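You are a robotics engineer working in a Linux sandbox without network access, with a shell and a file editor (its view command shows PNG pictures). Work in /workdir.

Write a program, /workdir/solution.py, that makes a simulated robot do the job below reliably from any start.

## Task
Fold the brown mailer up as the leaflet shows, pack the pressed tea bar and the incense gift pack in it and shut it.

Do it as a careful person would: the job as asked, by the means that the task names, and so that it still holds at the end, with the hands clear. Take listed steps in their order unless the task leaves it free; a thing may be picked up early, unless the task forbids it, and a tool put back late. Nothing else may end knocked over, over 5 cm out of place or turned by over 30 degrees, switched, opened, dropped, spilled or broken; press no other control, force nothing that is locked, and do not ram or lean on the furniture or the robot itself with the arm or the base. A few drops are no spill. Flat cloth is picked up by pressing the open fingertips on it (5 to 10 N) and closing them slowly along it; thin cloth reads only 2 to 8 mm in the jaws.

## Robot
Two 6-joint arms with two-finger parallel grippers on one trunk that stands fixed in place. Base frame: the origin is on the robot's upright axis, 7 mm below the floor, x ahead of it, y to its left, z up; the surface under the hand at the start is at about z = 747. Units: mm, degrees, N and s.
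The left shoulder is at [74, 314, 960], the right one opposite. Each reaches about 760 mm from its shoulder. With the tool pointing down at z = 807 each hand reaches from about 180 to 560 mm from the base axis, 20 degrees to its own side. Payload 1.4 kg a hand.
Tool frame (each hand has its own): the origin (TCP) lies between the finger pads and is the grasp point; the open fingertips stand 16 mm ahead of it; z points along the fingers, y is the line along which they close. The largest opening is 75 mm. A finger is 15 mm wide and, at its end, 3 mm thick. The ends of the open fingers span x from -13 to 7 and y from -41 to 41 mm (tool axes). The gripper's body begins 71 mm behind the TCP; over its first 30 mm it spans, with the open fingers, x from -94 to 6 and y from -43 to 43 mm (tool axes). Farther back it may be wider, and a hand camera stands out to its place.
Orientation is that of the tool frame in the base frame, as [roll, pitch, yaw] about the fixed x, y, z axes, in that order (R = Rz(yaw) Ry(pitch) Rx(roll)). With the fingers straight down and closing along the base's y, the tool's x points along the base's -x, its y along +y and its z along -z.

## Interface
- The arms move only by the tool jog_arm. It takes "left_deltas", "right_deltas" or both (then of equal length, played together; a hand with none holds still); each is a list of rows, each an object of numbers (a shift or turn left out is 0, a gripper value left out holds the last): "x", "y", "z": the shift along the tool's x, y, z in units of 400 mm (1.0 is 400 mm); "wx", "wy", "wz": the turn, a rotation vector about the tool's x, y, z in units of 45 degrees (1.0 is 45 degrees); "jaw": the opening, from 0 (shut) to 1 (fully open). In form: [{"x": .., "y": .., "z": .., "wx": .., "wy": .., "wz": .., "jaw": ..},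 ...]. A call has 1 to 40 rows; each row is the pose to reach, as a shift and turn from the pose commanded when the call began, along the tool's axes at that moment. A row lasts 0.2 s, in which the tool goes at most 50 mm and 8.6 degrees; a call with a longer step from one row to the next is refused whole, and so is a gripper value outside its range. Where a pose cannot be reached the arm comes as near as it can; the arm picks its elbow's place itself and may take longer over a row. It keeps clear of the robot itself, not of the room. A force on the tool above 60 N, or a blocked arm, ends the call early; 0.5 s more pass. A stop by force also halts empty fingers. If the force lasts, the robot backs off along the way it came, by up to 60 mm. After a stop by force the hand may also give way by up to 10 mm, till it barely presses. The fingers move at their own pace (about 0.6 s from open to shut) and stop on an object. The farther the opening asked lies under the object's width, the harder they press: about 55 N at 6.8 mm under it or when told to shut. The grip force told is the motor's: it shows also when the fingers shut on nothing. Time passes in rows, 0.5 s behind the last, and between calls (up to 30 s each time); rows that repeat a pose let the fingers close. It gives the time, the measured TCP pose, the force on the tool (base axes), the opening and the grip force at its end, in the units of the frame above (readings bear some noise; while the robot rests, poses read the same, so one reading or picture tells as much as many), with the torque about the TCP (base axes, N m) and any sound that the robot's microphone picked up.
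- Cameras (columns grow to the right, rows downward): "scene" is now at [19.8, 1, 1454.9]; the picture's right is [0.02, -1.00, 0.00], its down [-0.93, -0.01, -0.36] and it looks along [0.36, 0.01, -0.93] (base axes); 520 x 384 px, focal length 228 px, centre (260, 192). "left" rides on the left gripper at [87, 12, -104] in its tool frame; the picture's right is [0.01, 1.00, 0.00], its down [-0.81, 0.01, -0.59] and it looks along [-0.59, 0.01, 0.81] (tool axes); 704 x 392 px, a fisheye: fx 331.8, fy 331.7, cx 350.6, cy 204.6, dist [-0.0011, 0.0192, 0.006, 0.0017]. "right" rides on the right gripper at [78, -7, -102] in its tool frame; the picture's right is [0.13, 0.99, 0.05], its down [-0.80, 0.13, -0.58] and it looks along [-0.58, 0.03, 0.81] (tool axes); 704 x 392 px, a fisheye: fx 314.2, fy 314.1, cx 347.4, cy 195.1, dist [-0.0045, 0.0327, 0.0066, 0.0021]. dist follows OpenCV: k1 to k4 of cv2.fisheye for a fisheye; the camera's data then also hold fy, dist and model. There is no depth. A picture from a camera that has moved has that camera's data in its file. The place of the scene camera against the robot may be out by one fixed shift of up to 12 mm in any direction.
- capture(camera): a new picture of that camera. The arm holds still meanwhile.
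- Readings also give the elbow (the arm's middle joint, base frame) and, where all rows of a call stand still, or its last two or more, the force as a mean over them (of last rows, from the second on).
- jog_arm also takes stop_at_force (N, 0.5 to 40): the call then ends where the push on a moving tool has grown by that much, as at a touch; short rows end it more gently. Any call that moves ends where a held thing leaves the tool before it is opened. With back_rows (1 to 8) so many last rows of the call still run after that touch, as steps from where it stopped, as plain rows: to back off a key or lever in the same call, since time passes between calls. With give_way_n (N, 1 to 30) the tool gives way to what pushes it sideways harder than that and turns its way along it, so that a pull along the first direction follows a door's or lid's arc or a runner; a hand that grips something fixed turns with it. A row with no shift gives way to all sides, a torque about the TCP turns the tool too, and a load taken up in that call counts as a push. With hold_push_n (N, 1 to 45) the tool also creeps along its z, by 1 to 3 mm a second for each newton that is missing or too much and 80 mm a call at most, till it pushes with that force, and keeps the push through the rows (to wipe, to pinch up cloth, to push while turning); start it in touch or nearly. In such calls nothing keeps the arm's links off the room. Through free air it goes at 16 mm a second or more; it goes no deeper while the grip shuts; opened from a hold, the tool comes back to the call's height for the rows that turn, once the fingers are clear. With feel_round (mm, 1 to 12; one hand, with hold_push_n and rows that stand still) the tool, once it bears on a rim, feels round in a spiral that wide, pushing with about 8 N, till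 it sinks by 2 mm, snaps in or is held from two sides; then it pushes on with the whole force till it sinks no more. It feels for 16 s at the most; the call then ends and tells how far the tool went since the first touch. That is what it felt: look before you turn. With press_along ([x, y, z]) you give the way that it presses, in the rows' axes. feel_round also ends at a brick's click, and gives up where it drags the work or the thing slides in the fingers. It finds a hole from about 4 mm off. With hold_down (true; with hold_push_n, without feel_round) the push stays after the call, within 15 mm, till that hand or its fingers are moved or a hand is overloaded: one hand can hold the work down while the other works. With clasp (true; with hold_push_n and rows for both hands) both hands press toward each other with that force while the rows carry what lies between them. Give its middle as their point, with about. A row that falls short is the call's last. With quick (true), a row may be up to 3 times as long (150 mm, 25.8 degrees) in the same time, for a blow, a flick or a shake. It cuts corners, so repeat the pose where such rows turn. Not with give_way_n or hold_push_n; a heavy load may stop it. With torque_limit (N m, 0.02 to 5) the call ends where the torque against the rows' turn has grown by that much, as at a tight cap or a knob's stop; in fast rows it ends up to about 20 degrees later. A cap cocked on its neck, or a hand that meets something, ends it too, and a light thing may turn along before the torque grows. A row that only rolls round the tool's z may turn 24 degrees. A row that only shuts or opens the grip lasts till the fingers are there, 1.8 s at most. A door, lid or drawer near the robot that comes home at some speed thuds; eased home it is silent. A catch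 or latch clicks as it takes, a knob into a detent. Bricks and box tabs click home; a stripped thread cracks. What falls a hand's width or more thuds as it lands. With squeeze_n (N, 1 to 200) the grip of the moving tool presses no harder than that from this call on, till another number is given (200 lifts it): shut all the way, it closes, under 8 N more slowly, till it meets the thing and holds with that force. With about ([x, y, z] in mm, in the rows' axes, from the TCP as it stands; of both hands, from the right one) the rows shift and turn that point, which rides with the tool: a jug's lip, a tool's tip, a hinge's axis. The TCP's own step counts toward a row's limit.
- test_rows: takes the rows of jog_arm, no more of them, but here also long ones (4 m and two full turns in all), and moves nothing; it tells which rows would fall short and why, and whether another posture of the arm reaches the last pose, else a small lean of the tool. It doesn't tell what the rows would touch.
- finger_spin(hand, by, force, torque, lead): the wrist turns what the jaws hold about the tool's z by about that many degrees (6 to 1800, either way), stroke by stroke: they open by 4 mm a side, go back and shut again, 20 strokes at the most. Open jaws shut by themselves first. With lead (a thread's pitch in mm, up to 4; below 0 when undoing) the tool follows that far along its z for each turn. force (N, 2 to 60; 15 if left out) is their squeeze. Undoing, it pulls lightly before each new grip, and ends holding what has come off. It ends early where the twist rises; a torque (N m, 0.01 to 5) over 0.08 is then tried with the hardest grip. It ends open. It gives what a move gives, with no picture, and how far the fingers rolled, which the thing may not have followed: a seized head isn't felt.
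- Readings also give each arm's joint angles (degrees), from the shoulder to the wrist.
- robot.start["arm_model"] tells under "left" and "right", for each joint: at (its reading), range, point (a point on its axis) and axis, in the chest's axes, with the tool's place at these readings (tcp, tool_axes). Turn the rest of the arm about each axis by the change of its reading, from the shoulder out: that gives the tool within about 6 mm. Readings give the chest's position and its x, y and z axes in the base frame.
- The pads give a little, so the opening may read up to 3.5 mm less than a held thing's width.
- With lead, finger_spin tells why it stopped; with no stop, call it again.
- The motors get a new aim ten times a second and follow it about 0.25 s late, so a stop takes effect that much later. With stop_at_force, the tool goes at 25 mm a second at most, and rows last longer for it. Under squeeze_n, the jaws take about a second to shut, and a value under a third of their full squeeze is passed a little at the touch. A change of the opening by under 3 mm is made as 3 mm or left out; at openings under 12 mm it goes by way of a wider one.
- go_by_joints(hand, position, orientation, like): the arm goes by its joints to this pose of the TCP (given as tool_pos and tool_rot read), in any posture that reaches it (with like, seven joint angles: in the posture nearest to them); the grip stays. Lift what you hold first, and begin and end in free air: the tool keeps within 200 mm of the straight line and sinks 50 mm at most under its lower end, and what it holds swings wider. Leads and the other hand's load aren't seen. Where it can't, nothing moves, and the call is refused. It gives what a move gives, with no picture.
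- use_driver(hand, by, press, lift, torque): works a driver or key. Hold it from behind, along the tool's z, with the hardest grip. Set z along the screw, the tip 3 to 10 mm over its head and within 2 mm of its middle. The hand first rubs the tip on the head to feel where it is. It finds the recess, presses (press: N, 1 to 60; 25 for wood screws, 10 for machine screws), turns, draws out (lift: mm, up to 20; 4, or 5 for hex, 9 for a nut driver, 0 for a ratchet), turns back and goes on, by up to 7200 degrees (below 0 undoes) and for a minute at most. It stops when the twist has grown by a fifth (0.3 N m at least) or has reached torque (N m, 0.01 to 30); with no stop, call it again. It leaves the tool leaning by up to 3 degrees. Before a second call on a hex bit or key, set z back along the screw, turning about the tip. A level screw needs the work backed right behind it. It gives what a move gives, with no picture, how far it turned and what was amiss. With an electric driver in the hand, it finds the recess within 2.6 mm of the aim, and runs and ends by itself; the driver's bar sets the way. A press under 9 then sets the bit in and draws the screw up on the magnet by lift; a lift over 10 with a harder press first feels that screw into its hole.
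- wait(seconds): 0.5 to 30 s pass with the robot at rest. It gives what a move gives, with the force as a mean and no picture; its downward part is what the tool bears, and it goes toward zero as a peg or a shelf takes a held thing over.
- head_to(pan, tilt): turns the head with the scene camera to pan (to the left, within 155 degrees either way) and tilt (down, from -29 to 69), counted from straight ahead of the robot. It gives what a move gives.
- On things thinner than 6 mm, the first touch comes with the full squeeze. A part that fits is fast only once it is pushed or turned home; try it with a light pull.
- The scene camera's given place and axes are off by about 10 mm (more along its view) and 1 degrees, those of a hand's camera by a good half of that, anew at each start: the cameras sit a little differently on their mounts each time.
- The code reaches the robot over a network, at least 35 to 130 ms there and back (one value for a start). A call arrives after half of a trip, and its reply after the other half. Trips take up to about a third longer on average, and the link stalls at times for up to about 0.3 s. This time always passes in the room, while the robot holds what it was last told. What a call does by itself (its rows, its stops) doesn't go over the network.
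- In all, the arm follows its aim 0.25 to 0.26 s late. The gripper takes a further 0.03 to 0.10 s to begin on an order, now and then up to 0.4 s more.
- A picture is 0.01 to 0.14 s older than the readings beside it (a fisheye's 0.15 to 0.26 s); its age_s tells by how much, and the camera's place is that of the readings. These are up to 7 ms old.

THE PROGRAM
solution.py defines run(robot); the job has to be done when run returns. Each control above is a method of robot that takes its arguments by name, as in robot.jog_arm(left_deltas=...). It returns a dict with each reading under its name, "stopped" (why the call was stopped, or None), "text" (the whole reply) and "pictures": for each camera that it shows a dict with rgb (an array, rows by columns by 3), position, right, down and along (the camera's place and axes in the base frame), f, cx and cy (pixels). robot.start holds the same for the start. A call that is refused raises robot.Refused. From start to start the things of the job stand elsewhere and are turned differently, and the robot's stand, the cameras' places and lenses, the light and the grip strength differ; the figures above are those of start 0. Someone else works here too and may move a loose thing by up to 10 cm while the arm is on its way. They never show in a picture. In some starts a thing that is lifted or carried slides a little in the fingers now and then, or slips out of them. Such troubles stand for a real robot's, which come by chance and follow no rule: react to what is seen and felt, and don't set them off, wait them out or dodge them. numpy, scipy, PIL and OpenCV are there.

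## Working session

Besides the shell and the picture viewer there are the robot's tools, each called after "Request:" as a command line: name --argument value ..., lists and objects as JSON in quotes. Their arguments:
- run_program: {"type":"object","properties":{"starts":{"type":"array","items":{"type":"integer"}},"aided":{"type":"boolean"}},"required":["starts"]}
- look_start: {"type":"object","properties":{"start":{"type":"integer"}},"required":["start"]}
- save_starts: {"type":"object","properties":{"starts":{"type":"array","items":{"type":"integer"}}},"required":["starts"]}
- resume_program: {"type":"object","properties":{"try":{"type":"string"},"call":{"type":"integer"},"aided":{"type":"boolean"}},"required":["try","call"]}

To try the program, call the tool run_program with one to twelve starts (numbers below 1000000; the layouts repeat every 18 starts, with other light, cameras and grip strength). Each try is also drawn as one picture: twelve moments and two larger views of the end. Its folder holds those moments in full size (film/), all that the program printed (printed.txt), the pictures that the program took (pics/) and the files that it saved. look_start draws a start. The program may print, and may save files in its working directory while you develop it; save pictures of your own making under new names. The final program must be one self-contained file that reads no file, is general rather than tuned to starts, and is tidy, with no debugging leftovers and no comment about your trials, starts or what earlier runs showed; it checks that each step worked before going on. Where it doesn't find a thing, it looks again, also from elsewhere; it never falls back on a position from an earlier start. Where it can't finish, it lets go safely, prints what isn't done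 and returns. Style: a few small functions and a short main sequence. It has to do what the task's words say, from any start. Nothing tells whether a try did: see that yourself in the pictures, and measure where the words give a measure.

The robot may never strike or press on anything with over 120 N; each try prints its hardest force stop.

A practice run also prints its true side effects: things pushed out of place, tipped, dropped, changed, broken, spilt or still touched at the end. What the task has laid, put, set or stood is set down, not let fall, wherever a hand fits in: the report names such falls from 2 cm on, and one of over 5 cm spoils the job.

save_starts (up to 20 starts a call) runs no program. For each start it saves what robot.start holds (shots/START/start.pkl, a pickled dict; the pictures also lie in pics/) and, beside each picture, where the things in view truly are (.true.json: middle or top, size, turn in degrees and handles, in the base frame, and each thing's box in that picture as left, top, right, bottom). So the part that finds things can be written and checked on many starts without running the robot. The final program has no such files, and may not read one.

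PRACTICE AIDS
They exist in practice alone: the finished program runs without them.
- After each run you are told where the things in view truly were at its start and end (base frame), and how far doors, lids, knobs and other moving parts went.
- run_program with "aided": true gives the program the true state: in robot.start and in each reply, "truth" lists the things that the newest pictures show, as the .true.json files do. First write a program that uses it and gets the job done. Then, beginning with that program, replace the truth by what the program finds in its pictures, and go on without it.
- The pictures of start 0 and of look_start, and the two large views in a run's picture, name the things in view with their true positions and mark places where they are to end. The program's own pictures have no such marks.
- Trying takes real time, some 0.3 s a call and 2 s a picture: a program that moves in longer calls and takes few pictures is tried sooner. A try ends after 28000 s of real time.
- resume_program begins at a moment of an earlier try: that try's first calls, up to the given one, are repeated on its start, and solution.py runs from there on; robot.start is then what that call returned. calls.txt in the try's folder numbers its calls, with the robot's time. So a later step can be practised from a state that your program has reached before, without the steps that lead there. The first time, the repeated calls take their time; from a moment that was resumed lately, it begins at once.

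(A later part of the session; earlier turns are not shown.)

Request:
run_program --starts '[25,27,30,31,32,34]' --aided true

```text
start 25: the program ran to its end; ended at 1495 s after 699 calls; force stops 0; side effects: none; picture: runs/066_start25/film.png
truly, at the start (base frame, mm): brown mailer middle [358.0, -38.0, 736.0], turned -77.0 degrees; pressed tea bar middle [445.0, -325.0, 742.0], turned -177.0 degrees; brown mailer inside top [362.0, -37.0, 737.0], turned -77.0 degrees; incense gift pack middle [237.0, 241.0, 743.0], turned -143.0 degrees; brown mailer left outer wall middle [329.0, 87.0, 736.0], turned to -0.0 degrees (shut 90.0, open 0.0); brown mailer left wall top middle [322.0, 119.0, 736.0], turned to 0.0 degrees (shut 90.0, open 0.0); brown mailer left front ear middle [251.0, 59.0, 736.0], turned to -0.0 degrees (shut 90.0, open 0.0); brown mailer left inner wall middle [315.0, 150.0, 736.0], turned to 0.0 degrees (shut 90.0, open 0.0); brown mailer left back ear middle [411.0, 96.0, 736.0], turned to 0.0 degrees (shut 90.0, open 0.0); brown mailer front wall middle [277.0, -57.0, 736.0], turned to 0.0 degrees (shut 90.0, open 0.0); brown mailer back wall middle [439.0, -20.0, 736.0], turned to -0.0 degrees (shut 90.0, open 0.0); brown mailer left lid wing middle [495.0, 105.0, 736.0], turned to 0.0 degrees (shut 90.0, open 0.0); brown mailer right front ear middle [304.0, -172.0, 736.0], turned to -0.0 degrees (shut 90.0, open 0.0); brown mailer lid middle [519.0, -1.0, 736.0], turned to -0.0 degrees (shut 90.0, open 0.0); brown mailer right outer wall middle [386.0, -163.0, 736.0], turned to -0.0 degrees (shut 90.0, open 0.0); brown mailer right wall top middle [394.0, -195.0, 736.0], turned to 0.0 degrees (shut 90.0,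 open 0.0)
truly, at the end (base frame, mm): brown mailer right wall top middle [383.0, -96.0, 795.0], turned to 90.1 degrees (shut 90.0, open 0.0); brown mailer left wall top middle [389.0, 94.0, 795.0], turned to 94.9 degrees (shut 90.0, open 0.0); brown mailer right outer wall middle [383.0, -99.0, 766.0], turned to 89.5 degrees (shut 90.0, open 0.0); brown mailer left outer wall middle [389.0, 98.0, 766.0], turned to 89.6 degrees (shut 90.0, open 0.0); brown mailer right inner wall middle [383.0, -92.0, 766.0], turned to 89.2 degrees (shut 90.0, open 0.0); brown mailer right lid wing middle [384.0, -88.0, 771.0], turned to 89.0 degrees (shut 90.0, open 0.0); brown mailer left inner wall middle [389.0, 91.0, 765.0], turned to 85.5 degrees (shut 90.0, open 0.0); brown mailer left lid wing middle [390.0, 86.0, 771.0], turned to 89.8 degrees (shut 90.0, open 0.0)
truly, parts that move: brown mailer left outer wall turns from 90 (shut) to 0 (open) degrees: -0 at the start, -0 to 90.9 on the way, 89.6 at the end; brown mailer left wall top turns from 90 (shut) to 0 (open) degrees: 0 at the start, -0.1 to 99.6 on the way, 94.9 at the end; brown mailer left front ear turns from 90 (shut) to 0 (open) degrees: -0 at the start, -1.5 to 149.1 on the way, 89.5 at the end; brown mailer left inner wall turns from 90 (shut) to 0 (open) degrees: 0 at the start, -0.1 to 109.3 on the way, 85.5 at the end; brown mailer left back ear turns from 90 (shut) to 0 (open) degrees: 0 at the start, -3.3 to 142.1 on the way, 90 at the end; brown mailer front wall turns from 90 (shut) to 0 (open) degrees: 0 at the start, 0 to 135.6 on the way, 89.2 at the end; brown mailer back wall turns from 90 (shut) to 0 (open) degrees: -0 at the start, -0.7 to 136.8 on the way, 91.2 at the end; brown mailer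 left lid wing turns from 90 (shut) to 0 (open) degrees: 0 at the start, 0 to 152.7 on the way, 89.8 at the end
Backing off: the incense gift pack is not held by its middle

start 27: the program ran to its end; ended at 1352 s after 610 calls; force stops 0; side effects: none; picture: runs/066_start27/film.png
truly, at the start (base frame, mm): brown mailer middle [399.0, -64.0, 736.0], turned 174.0 degrees; pressed tea bar middle [393.0, 139.0, 744.0], turned -65.0 degrees; brown mailer inside top [399.0, -68.0, 738.0], turned 174.0 degrees; incense gift pack middle [228.0, -560.0, 744.0], turned 153.0 degrees; brown mailer tuck flap middle [373.0, -306.0, 736.0], turned to -0.0 degrees (shut 90.0, open 0.0); brown mailer right lid wing middle [274.0, -218.0, 736.0], turned to 0.0 degrees (shut 90.0, open 0.0); brown mailer right front ear middle [290.0, 30.0, 736.0], turned to -0.0 degrees (shut 90.0, open 0.0); brown mailer lid middle [382.0, -228.0, 736.0], turned to -0.0 degrees (shut 90.0, open 0.0); brown mailer front wall middle [408.0, 19.0, 736.0], turned to 0.0 degrees (shut 90.0, open 0.0)
truly, at the end (base frame, mm): brown mailer right wall top middle [400.0, -96.0, 795.0], turned to 90.5 degrees (shut 90.0, open 0.0); brown mailer left wall top middle [408.0, 95.0, 795.0], turned to 94.9 degrees (shut 90.0, open 0.0); brown mailer right outer wall middle [400.0, -99.0, 766.0], turned to 89.5 degrees (shut 90.0, open 0.0); brown mailer right inner wall middle [400.0, -92.0, 766.0], turned to 88.8 degrees (shut 90.0, open 0.0); brown mailer right lid wing middle [401.0, -88.0, 772.0], turned to 89.0 degrees (shut 90.0, open 0.0); brown mailer left outer wall middle [408.0, 98.0, 766.0], turned to 89.6 degrees (shut 90.0, open 0.0); brown mailer left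 inner wall middle [408.0, 91.0, 766.0], turned to 85.5 degrees (shut 90.0, open 0.0); brown mailer left lid wing middle [409.0, 87.0, 772.0], turned to 88.8 degrees (shut 90.0, open 0.0)
truly, parts that move: brown mailer tuck flap turns from 90 (shut) to 0 (open) degrees: -0 at the start, -0 to 121.1 on the way, 88.3 at the end; brown mailer right lid wing turns from 90 (shut) to 0 (open) degrees: 0 at the start, 0 to 148.1 on the way, 89 at the end; brown mailer right front ear turns from 90 (shut) to 0 (open) degrees: -0 at the start, -6.7 to 148 on the way, 89.5 at the end; brown mailer lid turns from 90 (shut) to 0 (open) degrees: -0 at the start, -6 to 91.3 on the way, 91.3 at the end; brown mailer front wall turns from 90 (shut) to 0 (open) degrees: 0 at the start, 0 to 139.6 on the way, 89.2 at the end; brown mailer right back ear turns from 90 (shut) to 0 (open) degrees: 0 at the start, -0.5 to 145.4 on the way, 89.5 at the end; brown mailer back wall turns from 90 (shut) to 0 (open) degrees: -0 at the start, -0 to 134.6 on the way, 91.2 at the end; brown mailer left lid wing turns from 90 (shut) to 0 (open) degrees: 0 at the start, 0 to 149.3 on the way, 88.8 at the end
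Backing off: stopped in row 40 (right hand): the arm was blocked (hand on something outside); the commanded pose is now the measured one

start 30: the program ran to its end; ended at 347 s after 201 calls; force stops 0; side effects: none; picture: runs/066_start30/film.png
truly, at the start (base frame, mm): brown mailer middle [407.0, -257.0, 749.0], turned 19.0 degrees; pressed tea bar middle [368.0, -503.0, 757.0], turned 9.0 degrees; brown mailer inside top [406.0, -253.0, 751.0], turned 19.0 degrees; incense gift pack middle [320.0, 243.0, 756.0], turned 13.0 degrees; brown mailer left front ear middle [321.0, -372.0, 749.0], turned to -0.0 degrees (shut 90.0, open 0.0); brown mailer left outer wall middle [286.0, -297.0, 749.0], turned to -0.0 degrees (shut 90.0, open 0.0); brown mailer left wall top middle [255.0, -308.0, 749.0], turned to 0.0 degrees (shut 90.0, open 0.0); brown mailer left inner wall middle [224.0, -318.0, 749.0], turned to 0.0 degrees (shut 90.0, open 0.0); brown mailer front wall middle [434.0, -335.0, 749.0], turned to 0.0 degrees (shut 90.0, open 0.0); brown mailer left back ear middle [269.0, -217.0, 749.0], turned to 0.0 degrees (shut 90.0, open 0.0); brown mailer back wall middle [381.0, -177.0, 749.0], turned to -0.0 degrees (shut 90.0, open 0.0); brown mailer left lid wing middle [252.0, -134.0, 749.0], turned to 0.0 degrees (shut 90.0, open 0.0); brown mailer right front ear middle [546.0, -297.0, 749.0], turned to -0.0 degrees (shut 90.0, open 0.0); brown mailer right outer wall middle [529.0, -216.0, 749.0], turned to -0.0 degrees (shut 90.0, open 0.0); brown mailer lid middle [355.0, -100.0, 749.0], turned to -0.0 degrees (shut 90.0, open 0.0); brown mailer right back ear middle [494.0, -141.0, 749.0], turned to 0.0 degrees (shut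 90.0, open 0.0)
truly, at the end (base frame, mm): brown mailer middle [377.0, -209.0, 750.0], turned 20.0 degrees; pressed tea bar middle [424.0, -511.0, 757.0], turned 0.0 degrees; brown mailer inside top [375.0, -205.0, 751.0], turned 20.0 degrees; incense gift pack middle [395.0, 404.0, 756.0], turned 1.0 degrees; brown mailer right lid wing middle [421.0, -15.0, 750.0], turned to 0.0 degrees (shut 90.0, open 0.0); brown mailer tuck flap middle [292.0, 20.0, 750.0], turned to 0.1 degrees (shut 90.0, open 0.0); brown mailer left front ear middle [293.0, -325.0, 759.0], turned to 1.1 degrees (shut 90.0, open 0.0); brown mailer lid middle [319.0, -53.0, 750.0], turned to -0.0 degrees (shut 90.0, open 0.0); brown mailer right back ear middle [459.0, -90.0, 750.0], turned to 0.1 degrees (shut 90.0, open 0.0); brown mailer front wall middle [405.0, -285.0, 759.0], turned to 19.7 degrees (shut 90.0, open 0.0); brown mailer back wall middle [348.0, -130.0, 750.0], turned to 0.0 degrees (shut 90.0, open 0.0); brown mailer left outer wall middle [257.0, -253.0, 750.0], turned to 0.1 degrees (shut 90.0, open 0.0); brown mailer left wall top middle [226.0, -264.0, 750.0], turned to -0.0 degrees (shut 90.0, open 0.0); brown mailer left inner wall middle [196.0, -276.0, 750.0], turned to -0.0 degrees (shut 90.0, open 0.0); brown mailer left lid wing middle [217.0, -91.0, 750.0], turned to 0.0 degrees (shut 90.0, open 0.0); brown mailer right outer wall middle [497.0, -164.0, 750.0], turned to 0.0 degrees (shut 90.0, open 0.0)
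truly, parts that move: brown mailer left front ear turns from 90 (shut) to 0 (open) degrees: -0 at the start, -0 to 1.2 on the way, 1.1 at the end; brown mailer left outer wall turns from 90 (shut) to 0 (open) degrees: -0 at the start, -0 to 1.8 on the way, 0.1 at the end; brown mailer left wall top turns from 90 (shut) to 0 (open) degrees: 0 at the start, -0.1 to 0 on the way, -0 at the end; brown mailer left inner wall turns from 90 (shut) to 0 (open) degrees: 0 at the start, 0 to 0 on the way, -0 at the end; brown mailer front wall turns from 90 (shut) to 0 (open) degrees: 0 at the start, 0 to 46.3 on the way, 19.7 at the end; brown mailer left back ear turns from 90 (shut) to 0 (open) degrees: 0 at the start, 0 to 0.2 on the way, 0.2 at the end; brown mailer back wall turns from 90 (shut) to 0 (open) degrees: -0 at the start, -1.8 to -0 on the way, 0 at the end; brown mailer left lid wing turns from 90 (shut) to 0 (open) degrees: 0 at the start, 0 to 0 on the way, 0 at the end
Backing off: stopped in row 10 (left hand): the arm was blocked; the commanded pose is now the measured one
Backing off: stopped in row 10 (left hand): the arm was blocked; the commanded pose is now the measured one
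Backing off: stopped in row 10 (left hand): the arm was blocked; the commanded pose is now the measured one
Backing off: stopped in row 10 (left hand): the arm was blocked; the commanded pose is now the measured one

start 31: the program ran to its end; ended at 1461 s after 677 calls; force stops 0; side effects: none; picture: runs/066_start31/film.png
truly, at the start (base frame, mm): brown mailer middle [443.0, 61.0, 744.0], turned -100.0 degrees; pressed tea bar middle [401.0, 354.0, 750.0], turned -172.0 degrees; brown mailer inside top [447.0, 60.0, 745.0], turned -100.0 degrees; incense gift pack middle [426.0, -336.0, 750.0], turned -45.0 degrees; brown mailer left front ear middle [383.0, 192.0, 744.0], turned to -0.0 degrees (shut 90.0, open 0.0); brown mailer right front ear middle [341.0, -41.0, 744.0], turned to -0.0 degrees (shut 90.0, open 0.0); brown mailer right wall top middle [415.0, -97.0, 744.0], turned to 0.0 degrees (shut 90.0, open 0.0); brown mailer right inner wall middle [409.0, -129.0, 744.0], turned to 0.0 degrees (shut 90.0, open 0.0); brown mailer right outer wall middle [420.0, -65.0, 744.0], turned to -0.0 degrees (shut 90.0, open 0.0); brown mailer left outer wall middle [466.0, 187.0, 744.0], turned to -0.0 degrees (shut 90.0, open 0.0); brown mailer left wall top middle [471.0, 219.0, 744.0], turned to 0.0 degrees (shut 90.0, open 0.0); brown mailer left inner wall middle [477.0, 251.0, 744.0], turned to 0.0 degrees (shut 90.0, open 0.0); brown mailer front wall middle [361.0, 76.0, 744.0], turned to 0.0 degrees (shut 90.0, open 0.0); brown mailer right back ear middle [503.0, -70.0, 744.0], turned to 0.0 degrees (shut 90.0, open 0.0); brown mailer left back ear middle [545.0, 163.0, 744.0], turned to 0.0 degrees (shut 90.0, open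 0.0); brown mailer back wall middle [525.0, 46.0, 744.0], turned to -0.0 degrees (shut 90.0, open 0.0)
truly, at the end (base frame, mm): brown mailer right wall top middle [389.0, -113.0, 803.0], turned to 91.1 degrees (shut 90.0, open 0.0); brown mailer right outer wall middle [389.0, -117.0, 774.0], turned to 89.5 degrees (shut 90.0, open 0.0); brown mailer right inner wall middle [390.0, -110.0, 774.0], turned to 88.2 degrees (shut 90.0, open 0.0); brown mailer right lid wing middle [390.0, -106.0, 779.0], turned to 89.0 degrees (shut 90.0, open 0.0); brown mailer left wall top middle [393.0, 77.0, 803.0], turned to 90.4 degrees (shut 90.0, open 0.0); brown mailer left outer wall middle [393.0, 80.0, 774.0], turned to 89.5 degrees (shut 90.0, open 0.0); brown mailer left inner wall middle [393.0, 73.0, 774.0], turned to 88.9 degrees (shut 90.0, open 0.0); brown mailer front wall middle [337.0, -17.0, 773.0], turned to 89.3 degrees (shut 90.0, open 0.0); brown mailer lid middle [392.0, -18.0, 801.0], turned to 91.3 degrees (shut 90.0, open 0.0)
truly, parts that move: brown mailer left front ear turns from 90 (shut) to 0 (open) degrees: -0 at the start, -4.9 to 154.2 on the way, 89.5 at the end; brown mailer right front ear turns from 90 (shut) to 0 (open) degrees: -0 at the start, -4.9 to 148.8 on the way, 89.5 at the end; brown mailer right wall top turns from 90 (shut) to 0 (open) degrees: 0 at the start, 0 to 98.4 on the way, 91.1 at the end; brown mailer right inner wall turns from 90 (shut) to 0 (open) degrees: 0 at the start, 0 to 108.9 on the way, 88.2 at the end; brown mailer right outer wall turns from 90 (shut) to 0 (open) degrees: -0 at the start, -0 to 92.1 on the way, 89.5 at the end; brown mailer left outer wall turns from 90 (shut) to 0 (open) degrees: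 -0 at the start, -0 to 90.5 on the way, 89.5 at the end; brown mailer left wall top turns from 90 (shut) to 0 (open) degrees: 0 at the start, 0 to 99.5 on the way, 90.4 at the end; brown mailer left inner wall turns from 90 (shut) to 0 (open) degrees: 0 at the start, 0 to 112.2 on the way, 88.9 at the end
Backing off: the pressed tea bar is not in the hand
Backing off: stopped in row 19 (left hand): the arm was blocked (hand on something outside); the commanded pose is now the measured one
Backing off: stopped in row 19 (left hand): the arm was blocked (hand on something outside); the commanded pose is now the measured one

start 32: the program ran to its end; ended at 1400 s after 655 calls; force stops 0; side effects: none; picture: runs/066_start32/film.png
truly, at the start (base frame, mm): brown mailer middle [350.0, -173.0, 736.0], turned 170.0 degrees; pressed tea bar middle [458.0, 106.0, 743.0], turned -69.0 degrees; brown mailer inside top [349.0, -177.0, 738.0], turned 170.0 degrees; incense gift pack middle [494.0, -427.0, 743.0], turned -48.0 degrees; brown mailer back wall middle [336.0, -255.0, 736.0], turned to -0.0 degrees (shut 90.0, open 0.0); brown mailer right back ear middle [219.0, -234.0, 736.0], turned to 0.0 degrees (shut 90.0, open 0.0); brown mailer lid middle [322.0, -336.0, 736.0], turned to -0.0 degrees (shut 90.0, open 0.0); brown mailer right lid wing middle [215.0, -318.0, 736.0], turned to 0.0 degrees (shut 90.0, open 0.0); brown mailer right outer wall middle [224.0, -151.0, 736.0], turned to -0.0 degrees (shut 90.0, open 0.0); brown mailer tuck flap middle [309.0, -413.0, 736.0], turned to -0.0 degrees (shut 90.0, open 0.0); brown mailer right wall top middle [192.0, -146.0, 736.0], turned to -0.0 degrees (shut 90.0, open 0.0);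 brown mailer left lid wing middle [429.0, -355.0, 736.0], turned to 0.0 degrees (shut 90.0, open 0.0); brown mailer left back ear middle [453.0, -274.0, 736.0], turned to 0.0 degrees (shut 90.0, open 0.0); brown mailer right inner wall middle [160.0, -141.0, 736.0], turned to -0.0 degrees (shut 90.0, open 0.0); brown mailer front wall middle [364.0, -91.0, 736.0], turned to 0.0 degrees (shut 90.0, open 0.0); brown mailer right front ear middle [247.0, -72.0, 736.0], turned to -0.0 degrees (shut 90.0, open 0.0)
truly, at the end (base frame, mm): brown mailer left wall top middle [385.0, 98.0, 795.0], turned to 95.0 degrees (shut 90.0, open 0.0); brown mailer right wall top middle [382.0, -92.0, 795.0], turned to 90.2 degrees (shut 90.0, open 0.0); brown mailer left outer wall middle [385.0, 102.0, 766.0], turned to 89.6 degrees (shut 90.0, open 0.0); brown mailer left inner wall middle [385.0, 95.0, 766.0], turned to 84.9 degrees (shut 90.0, open 0.0); brown mailer left lid wing middle [386.0, 90.0, 771.0], turned to 91.0 degrees (shut 90.0, open 0.0); brown mailer right outer wall middle [382.0, -95.0, 766.0], turned to 89.5 degrees (shut 90.0, open 0.0); brown mailer right inner wall middle [382.0, -88.0, 766.0], turned to 89.1 degrees (shut 90.0, open 0.0); brown mailer right lid wing middle [383.0, -84.0, 771.0], turned to 89.0 degrees (shut 90.0, open 0.0); brown mailer front wall middle [329.0, 4.0, 766.0], turned to 89.3 degrees (shut 90.0, open 0.0)
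truly, parts that move: brown mailer back wall turns from 90 (shut) to 0 (open) degrees: -0 at the start, -0.3 to 134.7 on the way, 91.1 at the end; brown mailer right back ear turns from 90 (shut) to 0 (open) degrees: 0 at the start, -0.4 to 143.5 on the way, 89.5 at the end; brown mailer lid turns from 90 (shut) to 0 (open) degrees: -0 at the start, -3.9 to 91.4 on the way, 91.4 at the end; brown mailer right lid wing turns from 90 (shut) to 0 (open) degrees: 0 at the start, 0 to 145.2 on the way, 89 at the end; brown mailer right outer wall turns from 90 (shut) to 0 (open) degrees: -0 at the start, -0 to 92.9 on the way, 89.5 at the end; brown mailer tuck flap turns from 90 (shut) to 0 (open) degrees: -0 at the start, -0 to 121.4 on the way, 88.2 at the end; brown mailer right wall top turns from 90 (shut) to 0 (open) degrees: -0 at the start, -0 to 99.9 on the way, 90.2 at the end; brown mailer left lid wing turns from 90 (shut) to 0 (open) degrees: 0 at the start, 0 to 152.8 on the way, 91 at the end
Backing off: stopped in row 15 (right hand): the arm was blocked (hand on something outside); the commanded pose is now the measured one
Backing off: the incense gift pack is not held by its middle

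start 34: the program ran to its end; ended at 757 s after 352 calls; force stops 0; side effects: none; picture: runs/066_start34/film.png
truly, at the start (base frame, mm): brown mailer middle [481.0, -144.0, 743.0], turned -88.0 degrees; pressed tea bar middle [489.0, -467.0, 750.0], turned 70.0 degrees; brown mailer inside top [485.0, -144.0, 745.0], turned -88.0 degrees; incense gift pack middle [410.0, 185.0, 750.0], turned 140.0 degrees; brown mailer left front ear middle [395.0, -28.0, 743.0], turned to -0.0 degrees (shut 90.0, open 0.0); brown mailer front wall middle [397.0, -147.0, 743.0], turned to 0.0 degrees (shut 90.0, open 0.0); brown mailer left wall top middle [476.0, 16.0, 743.0], turned to 0.0 degrees (shut 90.0, open 0.0); brown mailer left inner wall middle [475.0, 49.0, 743.0], turned to 0.0 degrees (shut 90.0, open 0.0); brown mailer left outer wall middle [477.0, -16.0, 743.0], turned to -0.0 degrees (shut 90.0, open 0.0); brown mailer left back ear middle [559.0, -24.0, 743.0], turned to 0.0 degrees (shut 90.0, open 0.0); brown mailer right front ear middle [402.0, -265.0, 743.0], turned to -0.0 degrees (shut 90.0, open 0.0); brown mailer back wall middle [564.0, -142.0, 743.0], turned to -0.0 degrees (shut 90.0, open 0.0); brown mailer right outer wall middle [484.0, -272.0, 743.0], turned to -0.0 degrees (shut 90.0, open 0.0); brown mailer right inner wall middle [486.0, -337.0, 743.0], turned to 0.0 degrees (shut 90.0, open 0.0); brown mailer left lid wing middle [644.0, -31.0, 743.0], turned to 0.0 degrees (shut 90.0, open 0.0); brown mailer right wall top middle [485.0, -305.0, 743.0], turned to 0.0 degrees (shut 90.0, open 0.0)
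truly, at the end (base frame, mm): brown mailer middle [421.0, -81.0, 743.0], turned 4.0 degrees; pressed tea bar middle [364.0, -480.0, 750.0], turned 0.0 degrees; brown mailer inside top [420.0, -77.0, 745.0], turned 4.0 degrees; incense gift pack middle [388.0, 407.0, 750.0], turned -179.0 degrees; brown mailer tuck flap middle [414.0, 15.0, 885.0], turned to -2.3 degrees (shut 90.0, open 0.0); brown mailer front wall middle [424.0, -137.0, 772.0], turned to 86.8 degrees (shut 90.0, open 0.0); brown mailer lid middle [414.0, 24.0, 807.0], turned to 85.3 degrees (shut 90.0, open 0.0); brown mailer left front ear middle [307.0, -149.0, 771.0], turned to -9.0 degrees (shut 90.0, open 0.0); brown mailer right lid wing middle [522.0, 32.0, 808.0], turned to -1.4 degrees (shut 90.0, open 0.0); brown mailer right front ear middle [543.0, -132.0, 771.0], turned to -9.0 degrees (shut 90.0, open 0.0); brown mailer left lid wing middle [305.0, 17.0, 808.0], turned to -1.4 degrees (shut 90.0, open 0.0); brown mailer back wall middle [415.0, 1.0, 749.0], turned to 11.6 degrees (shut 90.0, open 0.0); brown mailer right back ear middle [533.0, 8.0, 749.0], turned to 0.1 degrees (shut 90.0, open 0.0); brown mailer left outer wall middle [293.0, -90.0, 743.0], turned to -0.0 degrees (shut 90.0, open 0.0); brown mailer left back ear middle [297.0, -8.0, 749.0], turned to 0.1 degrees (shut 90.0, open 0.0); brown mailer right outer wall middle [548.0, -73.0, 743.0], turned to 0.1 degrees (shut 90.0, open 0.0)
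truly, parts that move: brown mailer left front ear turns from 90 (shut) to 0 (open) degrees: -0 at the start, -20.7 to -0 on the way, -9 at the end; brown mailer front wall turns from 90 (shut) to 0 (open) degrees: 0 at the start, 0 to 145.4 on the way, 86.8 at the end; brown mailer left wall top turns from 90 (shut) to 0 (open) degrees: 0 at the start, -0.1 to 0 on the way, -0.1 at the end; brown mailer left inner wall turns from 90 (shut) to 0 (open) degrees: 0 at the start, 0 to 0 on the way, -0 at the end; brown mailer left outer wall turns from 90 (shut) to 0 (open) degrees: -0 at the start, -0.2 to 0.2 on the way, -0 at the end; brown mailer left back ear turns from 90 (shut) to 0 (open) degrees: 0 at the start, 0 to 0.1 on the way, 0.1 at the end; brown mailer right front ear turns from 90 (shut) to 0 (open) degrees: -0 at the start, -20.7 to -0 on the way, -9 at the end; brown mailer back wall turns from 90 (shut) to 0 (open) degrees: -0 at the start, -0.3 to 30.8 on the way, 11.6 at the end
```

```bash
cd /workdir && ./os 066
```

```text
## runs/066_start25
   packed at [-17.4 32. 0. ]
   MISHAP the incense gift pack is not held by its middle
   packed at [-448.9 -37.5 0. ]
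   packed at [ 18.9 -13.5 0. ]
   END 699 | true F=89 B=91 Lid=91 Tk=88 Rfe=90 Rbe=90 Ro=90 Rt=90 Ri=89 Rw=89 Lfe=90 Lbe=90 Lo=90 Lt=95 Li=86 Lw=90
   pick puas pick pick puas pry rafr carry ovfr raba ovba carry carry foea foea foea foea rasi prea besi rosi sita prho rasi prho besi rosi sita prho pick lain pick pick lain prho fowi prho fowi prho fowi fotu shli
## runs/066_start27
   94 F=17 M(400, -60, 736, 174, 0) stopped in row 40 (right hand): the arm was blocked (hand on something outside); the commanded pose is now the measured one
   MISHAP stopped in row 40 (right hand): the arm was blocked (hand on something outside); the commanded pose is now the measured one
   packed at [17. 27.8 0. ]
   packed at [-18.4 -12.4 0. ]
   END 610 | true F=89 B=91 Lid=91 Tk=88 Rfe=90 Rbe=90 Ro=90 Rt=90 Ri=89 Rw=89 Lfe=90 Lbe=90 Lo=90 Lt=95 Li=86 Lw=89
   pick puas pry rafr carry ovfr raba ovba carry carry foea foea foea foea rasi prea besi rosi sita prho rasi prho besi rosi sita prho pick lain pick lain prho fowi prho fowi fotu shli
## runs/066_start30
   142 M(397, -223, 750, 20, 0) stopped in row 10 (left hand): the arm was blocked; the commanded pose is now the measured one
   MISHAP stopped in row 10 (left hand): the arm was blocked; the commanded pose is now the measured one
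   158 M(392, -221, 750, 20, 0) stopped in row 10 (left hand): the arm was blocked; the commanded pose is now the measured one
   MISHAP stopped in row 10 (left hand): the arm was blocked; the commanded pose is now the measured one
   174 M(385, -214, 750, 20, 0) stopped in row 10 (left hand): the arm was blocked; the commanded pose is now the measured one
   MISHAP stopped in row 10 (left hand): the arm was blocked; the commanded pose is now the measured one
   190 M(379, -211, 749, 20, 0) stopped in row 10 (left hand): the arm was blocked; the commanded pose is now the measured one
   MISHAP stopped in row 10 (left hand): the arm was blocked; the commanded pose is now the measured one
    raise Trouble('the card does not stay folded')
   <run_path>.Trouble: the card does not stay folded
   END 201 | true F=20
   pick puas pick puas pry rafr rafr rafr rafr
## runs/066_start31
   MISHAP the pressed tea bar is not in the hand
   138 F=13 M(455, 54, 744, -103, 0) stopped in row 19 (left hand): the arm was blocked (hand on something outside); the commanded pose is now the measured one
   MISHAP stopped in row 19 (left hand): the arm was blocked (hand on something outside); the commanded pose is now the measured one
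   161 F=18 Lo=0 M(450, 59, 744, -103, 0) stopped in row 19 (left hand): the arm was blocked (hand on something outside); the commanded pose is now the measured one
   MISHAP stopped in row 19 (left hand): the arm was blocked (hand on something outside); the commanded pose is now the measured one
    MISSING 455 591 pic 111
   packed at [14.4 31.4 0. ]
   packed at [-23.2 -11.7 0. ]
   END 677 | true F=89 B=91 Lid=91 Tk=88 Rfe=90 Rbe=90 Ro=90 Rt=91 Ri=88 Rw=89 Lfe=90 Lbe=90 Lo=90 Lt=90 Li=89 Lw=89
   pick pick puas pick puas pry pry rafr carry ovfr raba ovba carry carry foea foea foea foea rasi prea besi rosi sita prho rasi prho besi rosi sita prho pick lain pick lain prho fowi prho fowi fotu shli
## runs/066_start32
   201 Tk=17 Lid=0 M(385, 38, 736, -179, 0) stopped in row 15 (right hand): the arm was blocked (hand on something outside); the commanded pose is now the measured one
   MISHAP stopped in row 15 (right hand): the arm was blocked (hand on something outside); the commanded pose is now the measured one
    MISSING 409 565 pic 108
   packed at [19. 34.9 0. ]
   MISHAP the incense gift pack is not held by its middle
   packed at [504.7 112.6 0. ]
   packed at [-20.9 -12.5 0. ]
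   END 655 | true F=89 B=91 Lid=91 Tk=88 Rfe=90 Rbe=90 Ro=90 Rt=90 Ri=89 Rw=89 Lfe=90 Lbe=90 Lo=90 Lt=95 Li=85 Lw=91
   pick puas pick puas pry rafr carry ovfr raba raba ovba carry carry foea foea foea foea rasi prea besi rosi sita prho rasi prho besi rosi sita prho pick lain pick pick pick pick lain prho fowi prho fowi fotu shli
## runs/066_start34
    MISSING 235 1315 pic 67
    MISSING 245 777 pic 71
    MISSING 306 473 pic 83
    raise Trouble('the card does not stay folded')
   <run_path>.Trouble: the card does not stay folded
   END 352 | true F=87 B=12 Lid=85 Tk=-2 Rfe=-9 Lfe=-9
   pick puas pick puas pry rafr carry carry ovfr raba carry ovba ovba carry ovba ovba
```

```bash
cd /workdir && ./a 066_start27 88 96; echo; ./a 066_start31 131 139; echo;  ./a 066_start32 196 202; echo; ./oo 066_start30 | sed -n '1,40p' | cut -c1-170 | grep -v MISHAP | head -24; ./a 066_start30 138 143
```

```text
89 r[27.7 -83.7 3.4] F[-1 1 6] g72.5/0 | 
90 r[30.8 -80.4 -11. ] F[-1 -5 42] g69.5/1 | M(400, -61, 736, 174, 0)
91 r[38.2 -74.8 -9.2] F[0 -2 44] g63.0/16 | M(400, -59, 736, 174, 0)
92 r[36.9 -76. -6.3] F[0 -7 41] g62.5/13 | F=13
93 r[36.1 -76.8 -2.9] F[0 -8 40] g62.2/11 | F=20
94 r[31.6 -88.6 23. ] F[0 0 2] g58.8/0 | F=17 M(400, -60, 736, 174, 0) stopped in row 40 (right hand): the arm was blocked (hand on something outside); the commanded pose is now the measured one
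MISHAP stopped in row 40 (right hand): the arm was blocked (hand on something outside); the commanded pose is now the measured one
95 l[203.8 -443.5 228.8] F[0 0 -1] g75.0/0 | M(400, -58, 737, 174, 0)
96 l[203.8 -443.5 228.8] F[0 0 -1] g75.0/0 | 

133 l[-76.6 -84.7 3. ] F[-1 0 6] g75.0/0 | 
134 l[-81.5 -97. -8.3] F[2 -1 43] g68.2/1 | M(459, 54, 744, -103, 0)
135 l[-76.4 -91.8 -6.8] F[0 -1 42] g62.2/13 | M(457, 54, 744, -104, 0)
136 l[-76.9 -93.9 -2. ] F[0 -3 42] g61.8/11 | F=19
137 l[-77.1 -93.5 2.3] F[1 -4 40] g61.3/16 | F=27
138 l[-73.5 -109.5 32. ] F[0 -4 4] g54.8/0 | F=13 M(455, 54, 744, -103, 0) stopped in row 19 (left hand): the arm was blocked (hand on something outside); the commanded pose is now the measured one
MISHAP stopped in row 19 (left hand): the arm was blocked (hand on something outside); the commanded pose is now the measured one
139 l[-177.1 -133.9 51.5] F[-1 4 -1] g33.4/0 | M(453, 58, 744, -103, 0)

196 r[27. 240.5 3.1] F[0 1 6] g75.0/0 | 
197 r[30.2 243.1 -2.9] F[2 2 46] g66.8/17 | F=82 M(385, 37, 736, -179, 0)
198 r[40.5 241.1 -0.7] F[1 3 47] g66.8/18 | 
199 r[40.9 243.4 4.5] F[5 4 48] g66.1/13 | Tk=17
200 r[40.6 242.8 8.9] F[4 5 49] g65.3/16 | Tk=26
201 r[54.5 254.1 33.1] F[1 0 0] g57.6/0 | Tk=17 Lid=0 M(385, 38, 736, -179, 0) stopped in row 15 (right hand): the arm was blocked (hand on something outside); the commanded pose is now the measured one
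MISHAP stopped in row 15 (right hand): the arm was blocked (hand on something outside); the commanded pose is now the measured one
202 l[-14.8 -244.2 150.2] F[1 -1 -2] g74.8/0 | 

Tue Jan 5 00:02:45 UTC 2027
#### /workdir/runs/066_start30
places [356. -8.] [438. 0.]
cal [-3.1 -0.8 2.7] [14] [0.8 0.4 0.6 1.1 0.8 0.4]
> put_aside pressed tea bar right 0 @53 > put_aside incense gift pack left -15 @73  look 88 p30 (739, [0, 8, 0]) [403.7 -257.6] 18 err [-3.3 -0.6] -0.5 |
pry right [-30. -54. 1.5] [-1. 0. 0.] 46.2
 glance 507 [-5.5 12.8 0. ] 19.9 ('F', 5, 5)
 glance 503 [-0.5 9.7 0. ] 19.8 ('F', 13, 13)
 glance 503 [0.3 3.6 0. ] 19.9 ('F', 21, 20)
 look 137 p40 (726, [0, 2, 0]) [398.5 -231.4] 20 err [-3.5 -1.4] -0.4 | F=20
> raise_front @137 push right 75.0 -1 8 9 hold 40.0 [0. -0.7 -0.7] [1. 0. 0.] 8.0 gap 24
142 l[34.9 43. 0.9] F[-1 4 6] g0.0/41 | M(397, -223, 750, 20, 0) stopped in row 10 (left hand): the arm was blocked; the commanded pose is now the measured one
 look 153 p44 (720, [0, 0, 0]) [391.8 -226.5] 20 err [-4.2 -1.5] -0.4 |
> raise_front @153 push right 75.0 -1 8 9 hold 60.0 [0. -0.7 -0.7] [1. 0. 0.] 8.0 gap 18
158 l[54. 38.9 0.8] F[-2 5 6] g0.0/44 | M(392, -221, 750, 20, 0) stopped in row 10 (left hand): the arm was blocked; the commanded pose is now the measured one
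 look 169 p48 (702, [0, 0, 0]) [385.5 -220.8] 20 err [-3.5 -0.8] 0.1 |
> raise_front @169 push right 75.0 -1 8 9 hold 60.0 [0. -0.7 -0.7] [1. 0. 0.] 8.0 gap 19
174 l[53.7 41.7 0.6] F[0 4 5] g0.0/44 | M(385, -214, 750, 20, 0) stopped in row 10 (left hand): the arm was blocked; the commanded pose is now the measured one
 look 185 p52 (688, [0, 2, 0]) [379. -215.6] 20 err [-4. -1.6] 0.2 |
> raise_front @185 push right 75.0 -1 8 9 hold 60.0 [0. -0.7 -0.7] [1. 0. 0.] 7.1 gap 19
190 l[54.7 36.7 1.4] F[0 3 6] g0.0/44 | M(379, -211, 749, 20, 0) stopped in row 10 (left hand): the arm was blocked; the commanded pose is now the measured one
 look 201 p56 (680, [0, 8, 0]) [372.8 -209.6] 20 err [-4.2 -0.6] 0.1 |
Traceback (most recent call last):
 File "solution.py", line 2023, in run
138 l[91.6 184. 78.4] F[2 -1 -1] g0.0/42 | 
139 l[41.8 36.4 82.1] F[-2 3 0] g0.0/42 | 
141 l[40.8 31.4 3.7] F[-1 2 1] g0.0/41 | M(403, -231, 749, 20, 0)
142 l[34.9 43. 0.9] F[-1 4 6] g0.0/41 | M(397, -223, 750, 20, 0) stopped in row 10 (left hand): the arm was blocked; the commanded pose is now the measured one
MISHAP stopped in row 10 (left hand): the arm was blocked; the commanded pose is now the measured one
143 l[35.7 29.7 7.2] F[0 0 0] g7.8/0 | M(400, -230, 749, 19, 0)
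```

```bash
cd /workdir && ./oo 066_start34 | cut -c1-170 | tail -32 | head -24; ./a 066_start34 205 250 | cut -c1-150
```

```text
> raise_back @186  glance 351 [-1.3 -18.7 0. ] -0.7 ('Tk', 5, 6)
 glance 329 [0.8 -2.7 0. ] -0.8 ('Tk', 19, 20)
 look 230 p64 (417, [1263, 1810, 278]) [417.2 -74.1] 4 err [-1.8 -1.1] 0.8 B=52 Lid=-73 Tk=112 | F=78 B=11 Lid=74 Tk=-2
carry right [-25, -1] 2
 MISSING 235 1315 pic 67
 look 243 p68 (395, [794, 1604, 185]) [412.5 -45. ] 1 err [-0.5 -1. ] 0.8 B=50 Lid=-74 Tk=114 | F=80
> overfold_back @243  MISSING 245 777 pic 71
 look 267 p72 (385, [84, 2380, 283]) [409.5 -64.5] 3 err [-6.5 0.5] 0.0 B=56 Lid=-78 Tk=30 Rw=-5 Lw=-5 | F=86 Lid=85
> overfold_back @267  look 291 p76 (389, [51, 2257, 213]) [410.4 -81.5] 4 err [-6.6 3.5] -0.3 F=-5 B=55 Lid=-78 Tk=23 Lw=-9 | Rfe=-9 Lfe=-9
carry right [-25, -1] 2
 look 304 p80 (361, [490, 2158, 157]) [412.6 -42.1] -0 err [-4.4 2.9] -0.2 B=54 Lid=-69 Tk=23 Lo=-4 Lw=-8 |
> overfold_back @304  MISSING 306 473 pic 83
 look 328 p84 (399, [0, 2168, 140]) [412.2 -61.5] 2 err [-4.8 2.5] -0.3 B=51 Lid=-69 Tk=23 Lo=-4 Lw=-7 |
> overfold_back @328  look 352 p88 (403, [51, 2102, 179]) [415.4 -78.6] 3 err [-5.6 2.4] -1.0 B=50 Lid=-71 Tk=23 Lo=-4 Lw=-7 |
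Traceback (most recent call last):
 File "solution.py", line 2023, in run
 trial(c)
 ~~~~~^^^
 File "solution.py", line 2070, in trial
 steps(c); c.park(); c.wait(20); snap(c,'s')
 ~~~~~^^^
 File "solution.py", line 2064, in steps
 say('==', name, 't', c.reply['clock']); step(c)
 ~~~~^^^
205 l[-41.2 243.4 3.5] F[-4 6 44] g64.4/12 | Tk=22
206 l[-40.1 242.2 12.7] F[-2 6 44] g62.4/9 | Tk=38
207 l[-40.1 242.2 12.7] F[-2 6 45] g62.4/9 | 
208 l[-41. 242.1 3.3] F[-1 3 41] g64.3/18 | Tk=21
209 l[-34.5 248.8 9.2] F[0 1 18] g68.7/0 | Tk=20 Lw=1 M(415, -47, 743, -1, 0)
210 l[-29.4 246. 17.2] F[0 -1 -1] g69.0/0 | 
211 l[-25.9 242. 74.9] F[0 -1 -1] g75.0/0 | 
 glance 329 [0.8 -2.7 0. ] -0.8 ('Tk', 19, 20)
214 r[-23.4 -201.6 81.4] F[-2 0 0] g0.0/44 | 
215 r[-26.4 -7.1 82.1] F[-3 0 1] g0.0/45 | 
217 r[-26.8 -7.4 3.4] F[0 1 2] g0.0/45 | F=78
218 r[-31. -10.2 -1.7] F[2 1 20] g0.0/44 | 
219 l[-28.7 283.1 70.2] F[-1 -1 0] g0.0/45 | 
221 l[-27.3 261.2 2. ] F[0 2 -1] g0.0/44 | 
222 l[-24.1 46.8 52.2] F[-3 12 5] g0.0/44 | Lid=126 B=24 Tk=-19 M(416, -61, 743, -1, 0)
223 | 
224 l[-27.3 89. 42.5] F[0 0 2] g0.0/44 | Lid=99 B=10 Tk=-2
225 r[-25. -50.4 104.6] F[-1 0 -2] g0.0/45 | Lid=76 B=11 M(419, -73, 743, 3, 0)
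226 l[-24.5 200.1 80.3] F[-3 -2 1] g0.0/44 r[-20.6 -199.4 101.4] F[-1 0 0] g0.0/45 | Lid=74
227 l[5.8 301.2 150.2] F[0 0 -1] g75.0/0 r[15.1 -260.1 151.5] F[1 -1 -1] g75.0/0 | 
 look 230 pics 64 (417, [1263, 1810, 278]) [417.2 -74.1] 4 err [-1.8 -1.1] 0.8 B=52 Lid=-73 Tk=112 | true F=78 B=11 Lid=74 Tk=-2
carry right [-25, -1] 2
231 l[29.1 325.2 155.1] F[0 0 0] g75.0/0 | 
232 l[-136.2 484.6 214.4] F[3 0 1] g75.0/0 | 
233 r[-34.5 -198.5 81.1] F[2 0 1] g70.0/0 | 
234 r[-26.2 -61.7 83. ] F[-4 -1 0] g70.0/0 | 
 MISSING 235 1315 pic 67
236 r[-25.8 -55. 18.3] F[-2 -1 0] g2.0/58 | F=90 B=10 Lid=73 M(418, -76, 743, 4, 0)
237 r[-32.4 -19.8 20.9] F[-1 -1 0] g2.0/58 | M(413, -44, 745, 0, 1)
238 r[-25.8 -60.2 82.7] F[-1 0 -1] g59.8/0 | F=80 M(413, -44, 743, 0, 0)
239 l[-163.3 442.4 214.4] F[1 0 0] g75.0/0 r[-25.1 -200.9 82.6] F[2 1 0] g59.8/0 | 
240 l[9.9 300.3 148.6] F[-2 1 -1] g75.0/0 r[10. -259.6 150. ] F[1 1 -1] g75.0/0 | 
 look 243 pics 68 (395, [794, 1604, 185]) [412.5 -45. ] 1 err [-0.5 -1. ] 0.8 B=50 Lid=-74 Tk=114 Rfe=5 | true F=80
> overfold_back @243
244 r[-24.5 -94.9 49.9] F[-3 1 0] g0.0/44 | 
 MISSING 245 777 pic 71
246 l[-23.9 96.1 42.1] F[1 1 1] g5.8/0 r[-26. -70. 46.6] F[1 -2 1] g0.0/45 | Lid=86 F=92 B=12 M(414, -61, 743, 0, 0)
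247 l[-25.9 82.9 35. ] F[1 2 2] g0.0/45 r[-26. -69.2 46.4] F[0 -2 1] g0.0/45 | F=106 Lid=89 M(415, -72, 744, 1, 1)
248 l[-25.1 66.7 41.2] F[-1 3 1] g0.0/44 r[-25.6 -51.1 43.8] F[1 -3 0] g0.0/44 | F=128 Lid=110 B=20 M(415, -72, 747, 1, 4)
249 l[-24.1 57.2 42.9] F[-2 5 2] g0.0/45 r[-25.6 -43.8 35. ] F[-1 -6 2] g0.0/45 | F=136 Lid=123 B=24 Lfe=-2 Rfe=-2 M(416, -70, 743, 0, 0)
250 l[-24.2 43.4 43.3] F[-1 4 4] g0.0/44 r[-25.3 -35.2 33.9] F[-1 -6 4] g0.0/44 | Lid=136 F=138 B=22 Lw=0 Lfe=-3 Rfe=-3 M(416, -63, 743, 0, 0)
```

```bash
cd /workdir && cat tmp/st.py; grep -h "blocked" runs/*/all.txt | grep -v MISHAP | cut -c1-190 | sort -u | head -30; sed -n 93,96p runs/066_start27/calls.txt
```

```text
import pickle,glob,sys,numpy as np
sys.path.insert(0,'/workdir/tmp')
exec(open('/workdir/tmp/core.py').read())
np.set_printoptions(precision=1,suppress=True,linewidth=200)
say=print
def load(run,name):
    s=pickle.load(open(glob.glob(f'/workdir/runs/{run}')[0]+f'/state_{name}.pkl','rb'))
    c=Cell.__new__(Cell); c.left,c.right=c.arms=Arm('left',1),Arm('right',-1); c.__dict__|=s['d']
    c.box=Mailer(s['box'][0],0); c.box.angle=s['box'][1]
    c.table = Table.__new__(Table); c.table.to_edge, c.table.to_leaflet, c.table.outline = s['table'][0].astype(np.float32), 2 * s['table'][1].astype(np.float32), s['table'][2]
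    for a,(e,w,m,aim,cmd,ad) in zip(c.arms,s['arms']): a.errors,a.way,a.mount,a.aim,a.command,a.adrift=e,w,m,Pose(*aim),Pose(*cmd),ad
    return c
138 l[ -73.5 -109.5   32. ] F[ 0 -4  4] g54.8/0 | F=13 M(455, 54, 744, -103, 0) stopped in row 19 (left hand): the arm was blocked (hand on something outside); the commanded pose is now the 
142 l[34.9 43.   0.9] F[-1  4  6] g0.0/41 | M(397, -223, 750, 20, 0) stopped in row 10 (left hand): the arm was blocked; the commanded pose is now the measured one
158 l[54.  38.9  0.8] F[-2  5  6] g0.0/44 | M(392, -221, 750, 20, 0) stopped in row 10 (left hand): the arm was blocked; the commanded pose is now the measured one
161 l[ -71.3 -107.2   32.7] F[ 0 -1  4] g55.4/0 | F=18 Lo=0 M(450, 59, 744, -103, 0) stopped in row 19 (left hand): the arm was blocked (hand on something outside); the commanded pose is now
174 l[53.7 41.7  0.6] F[0 4 5] g0.0/44 | M(385, -214, 750, 20, 0) stopped in row 10 (left hand): the arm was blocked; the commanded pose is now the measured one
190 l[54.7 36.7  1.4] F[0 3 6] g0.0/44 | M(379, -211, 749, 20, 0) stopped in row 10 (left hand): the arm was blocked; the commanded pose is now the measured one
201 r[ 54.5 254.1  33.1] F[1 0 0] g57.6/0 | Tk=17 Lid=0 M(385, 38, 736, -179, 0) stopped in row 15 (right hand): the arm was blocked (hand on something outside); the commanded pose is now th
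94 r[ 31.6 -88.6  23. ] F[0 0 2] g58.8/0 | F=17 M(400, -60, 736, 174, 0) stopped in row 40 (right hand): the arm was blocked (hand on something outside); the commanded pose is now the measur
93 173.6 s jog_arm
94 182.7 s jog_arm
95 184.7 s jog_arm
96 185.5 s jog_arm
```

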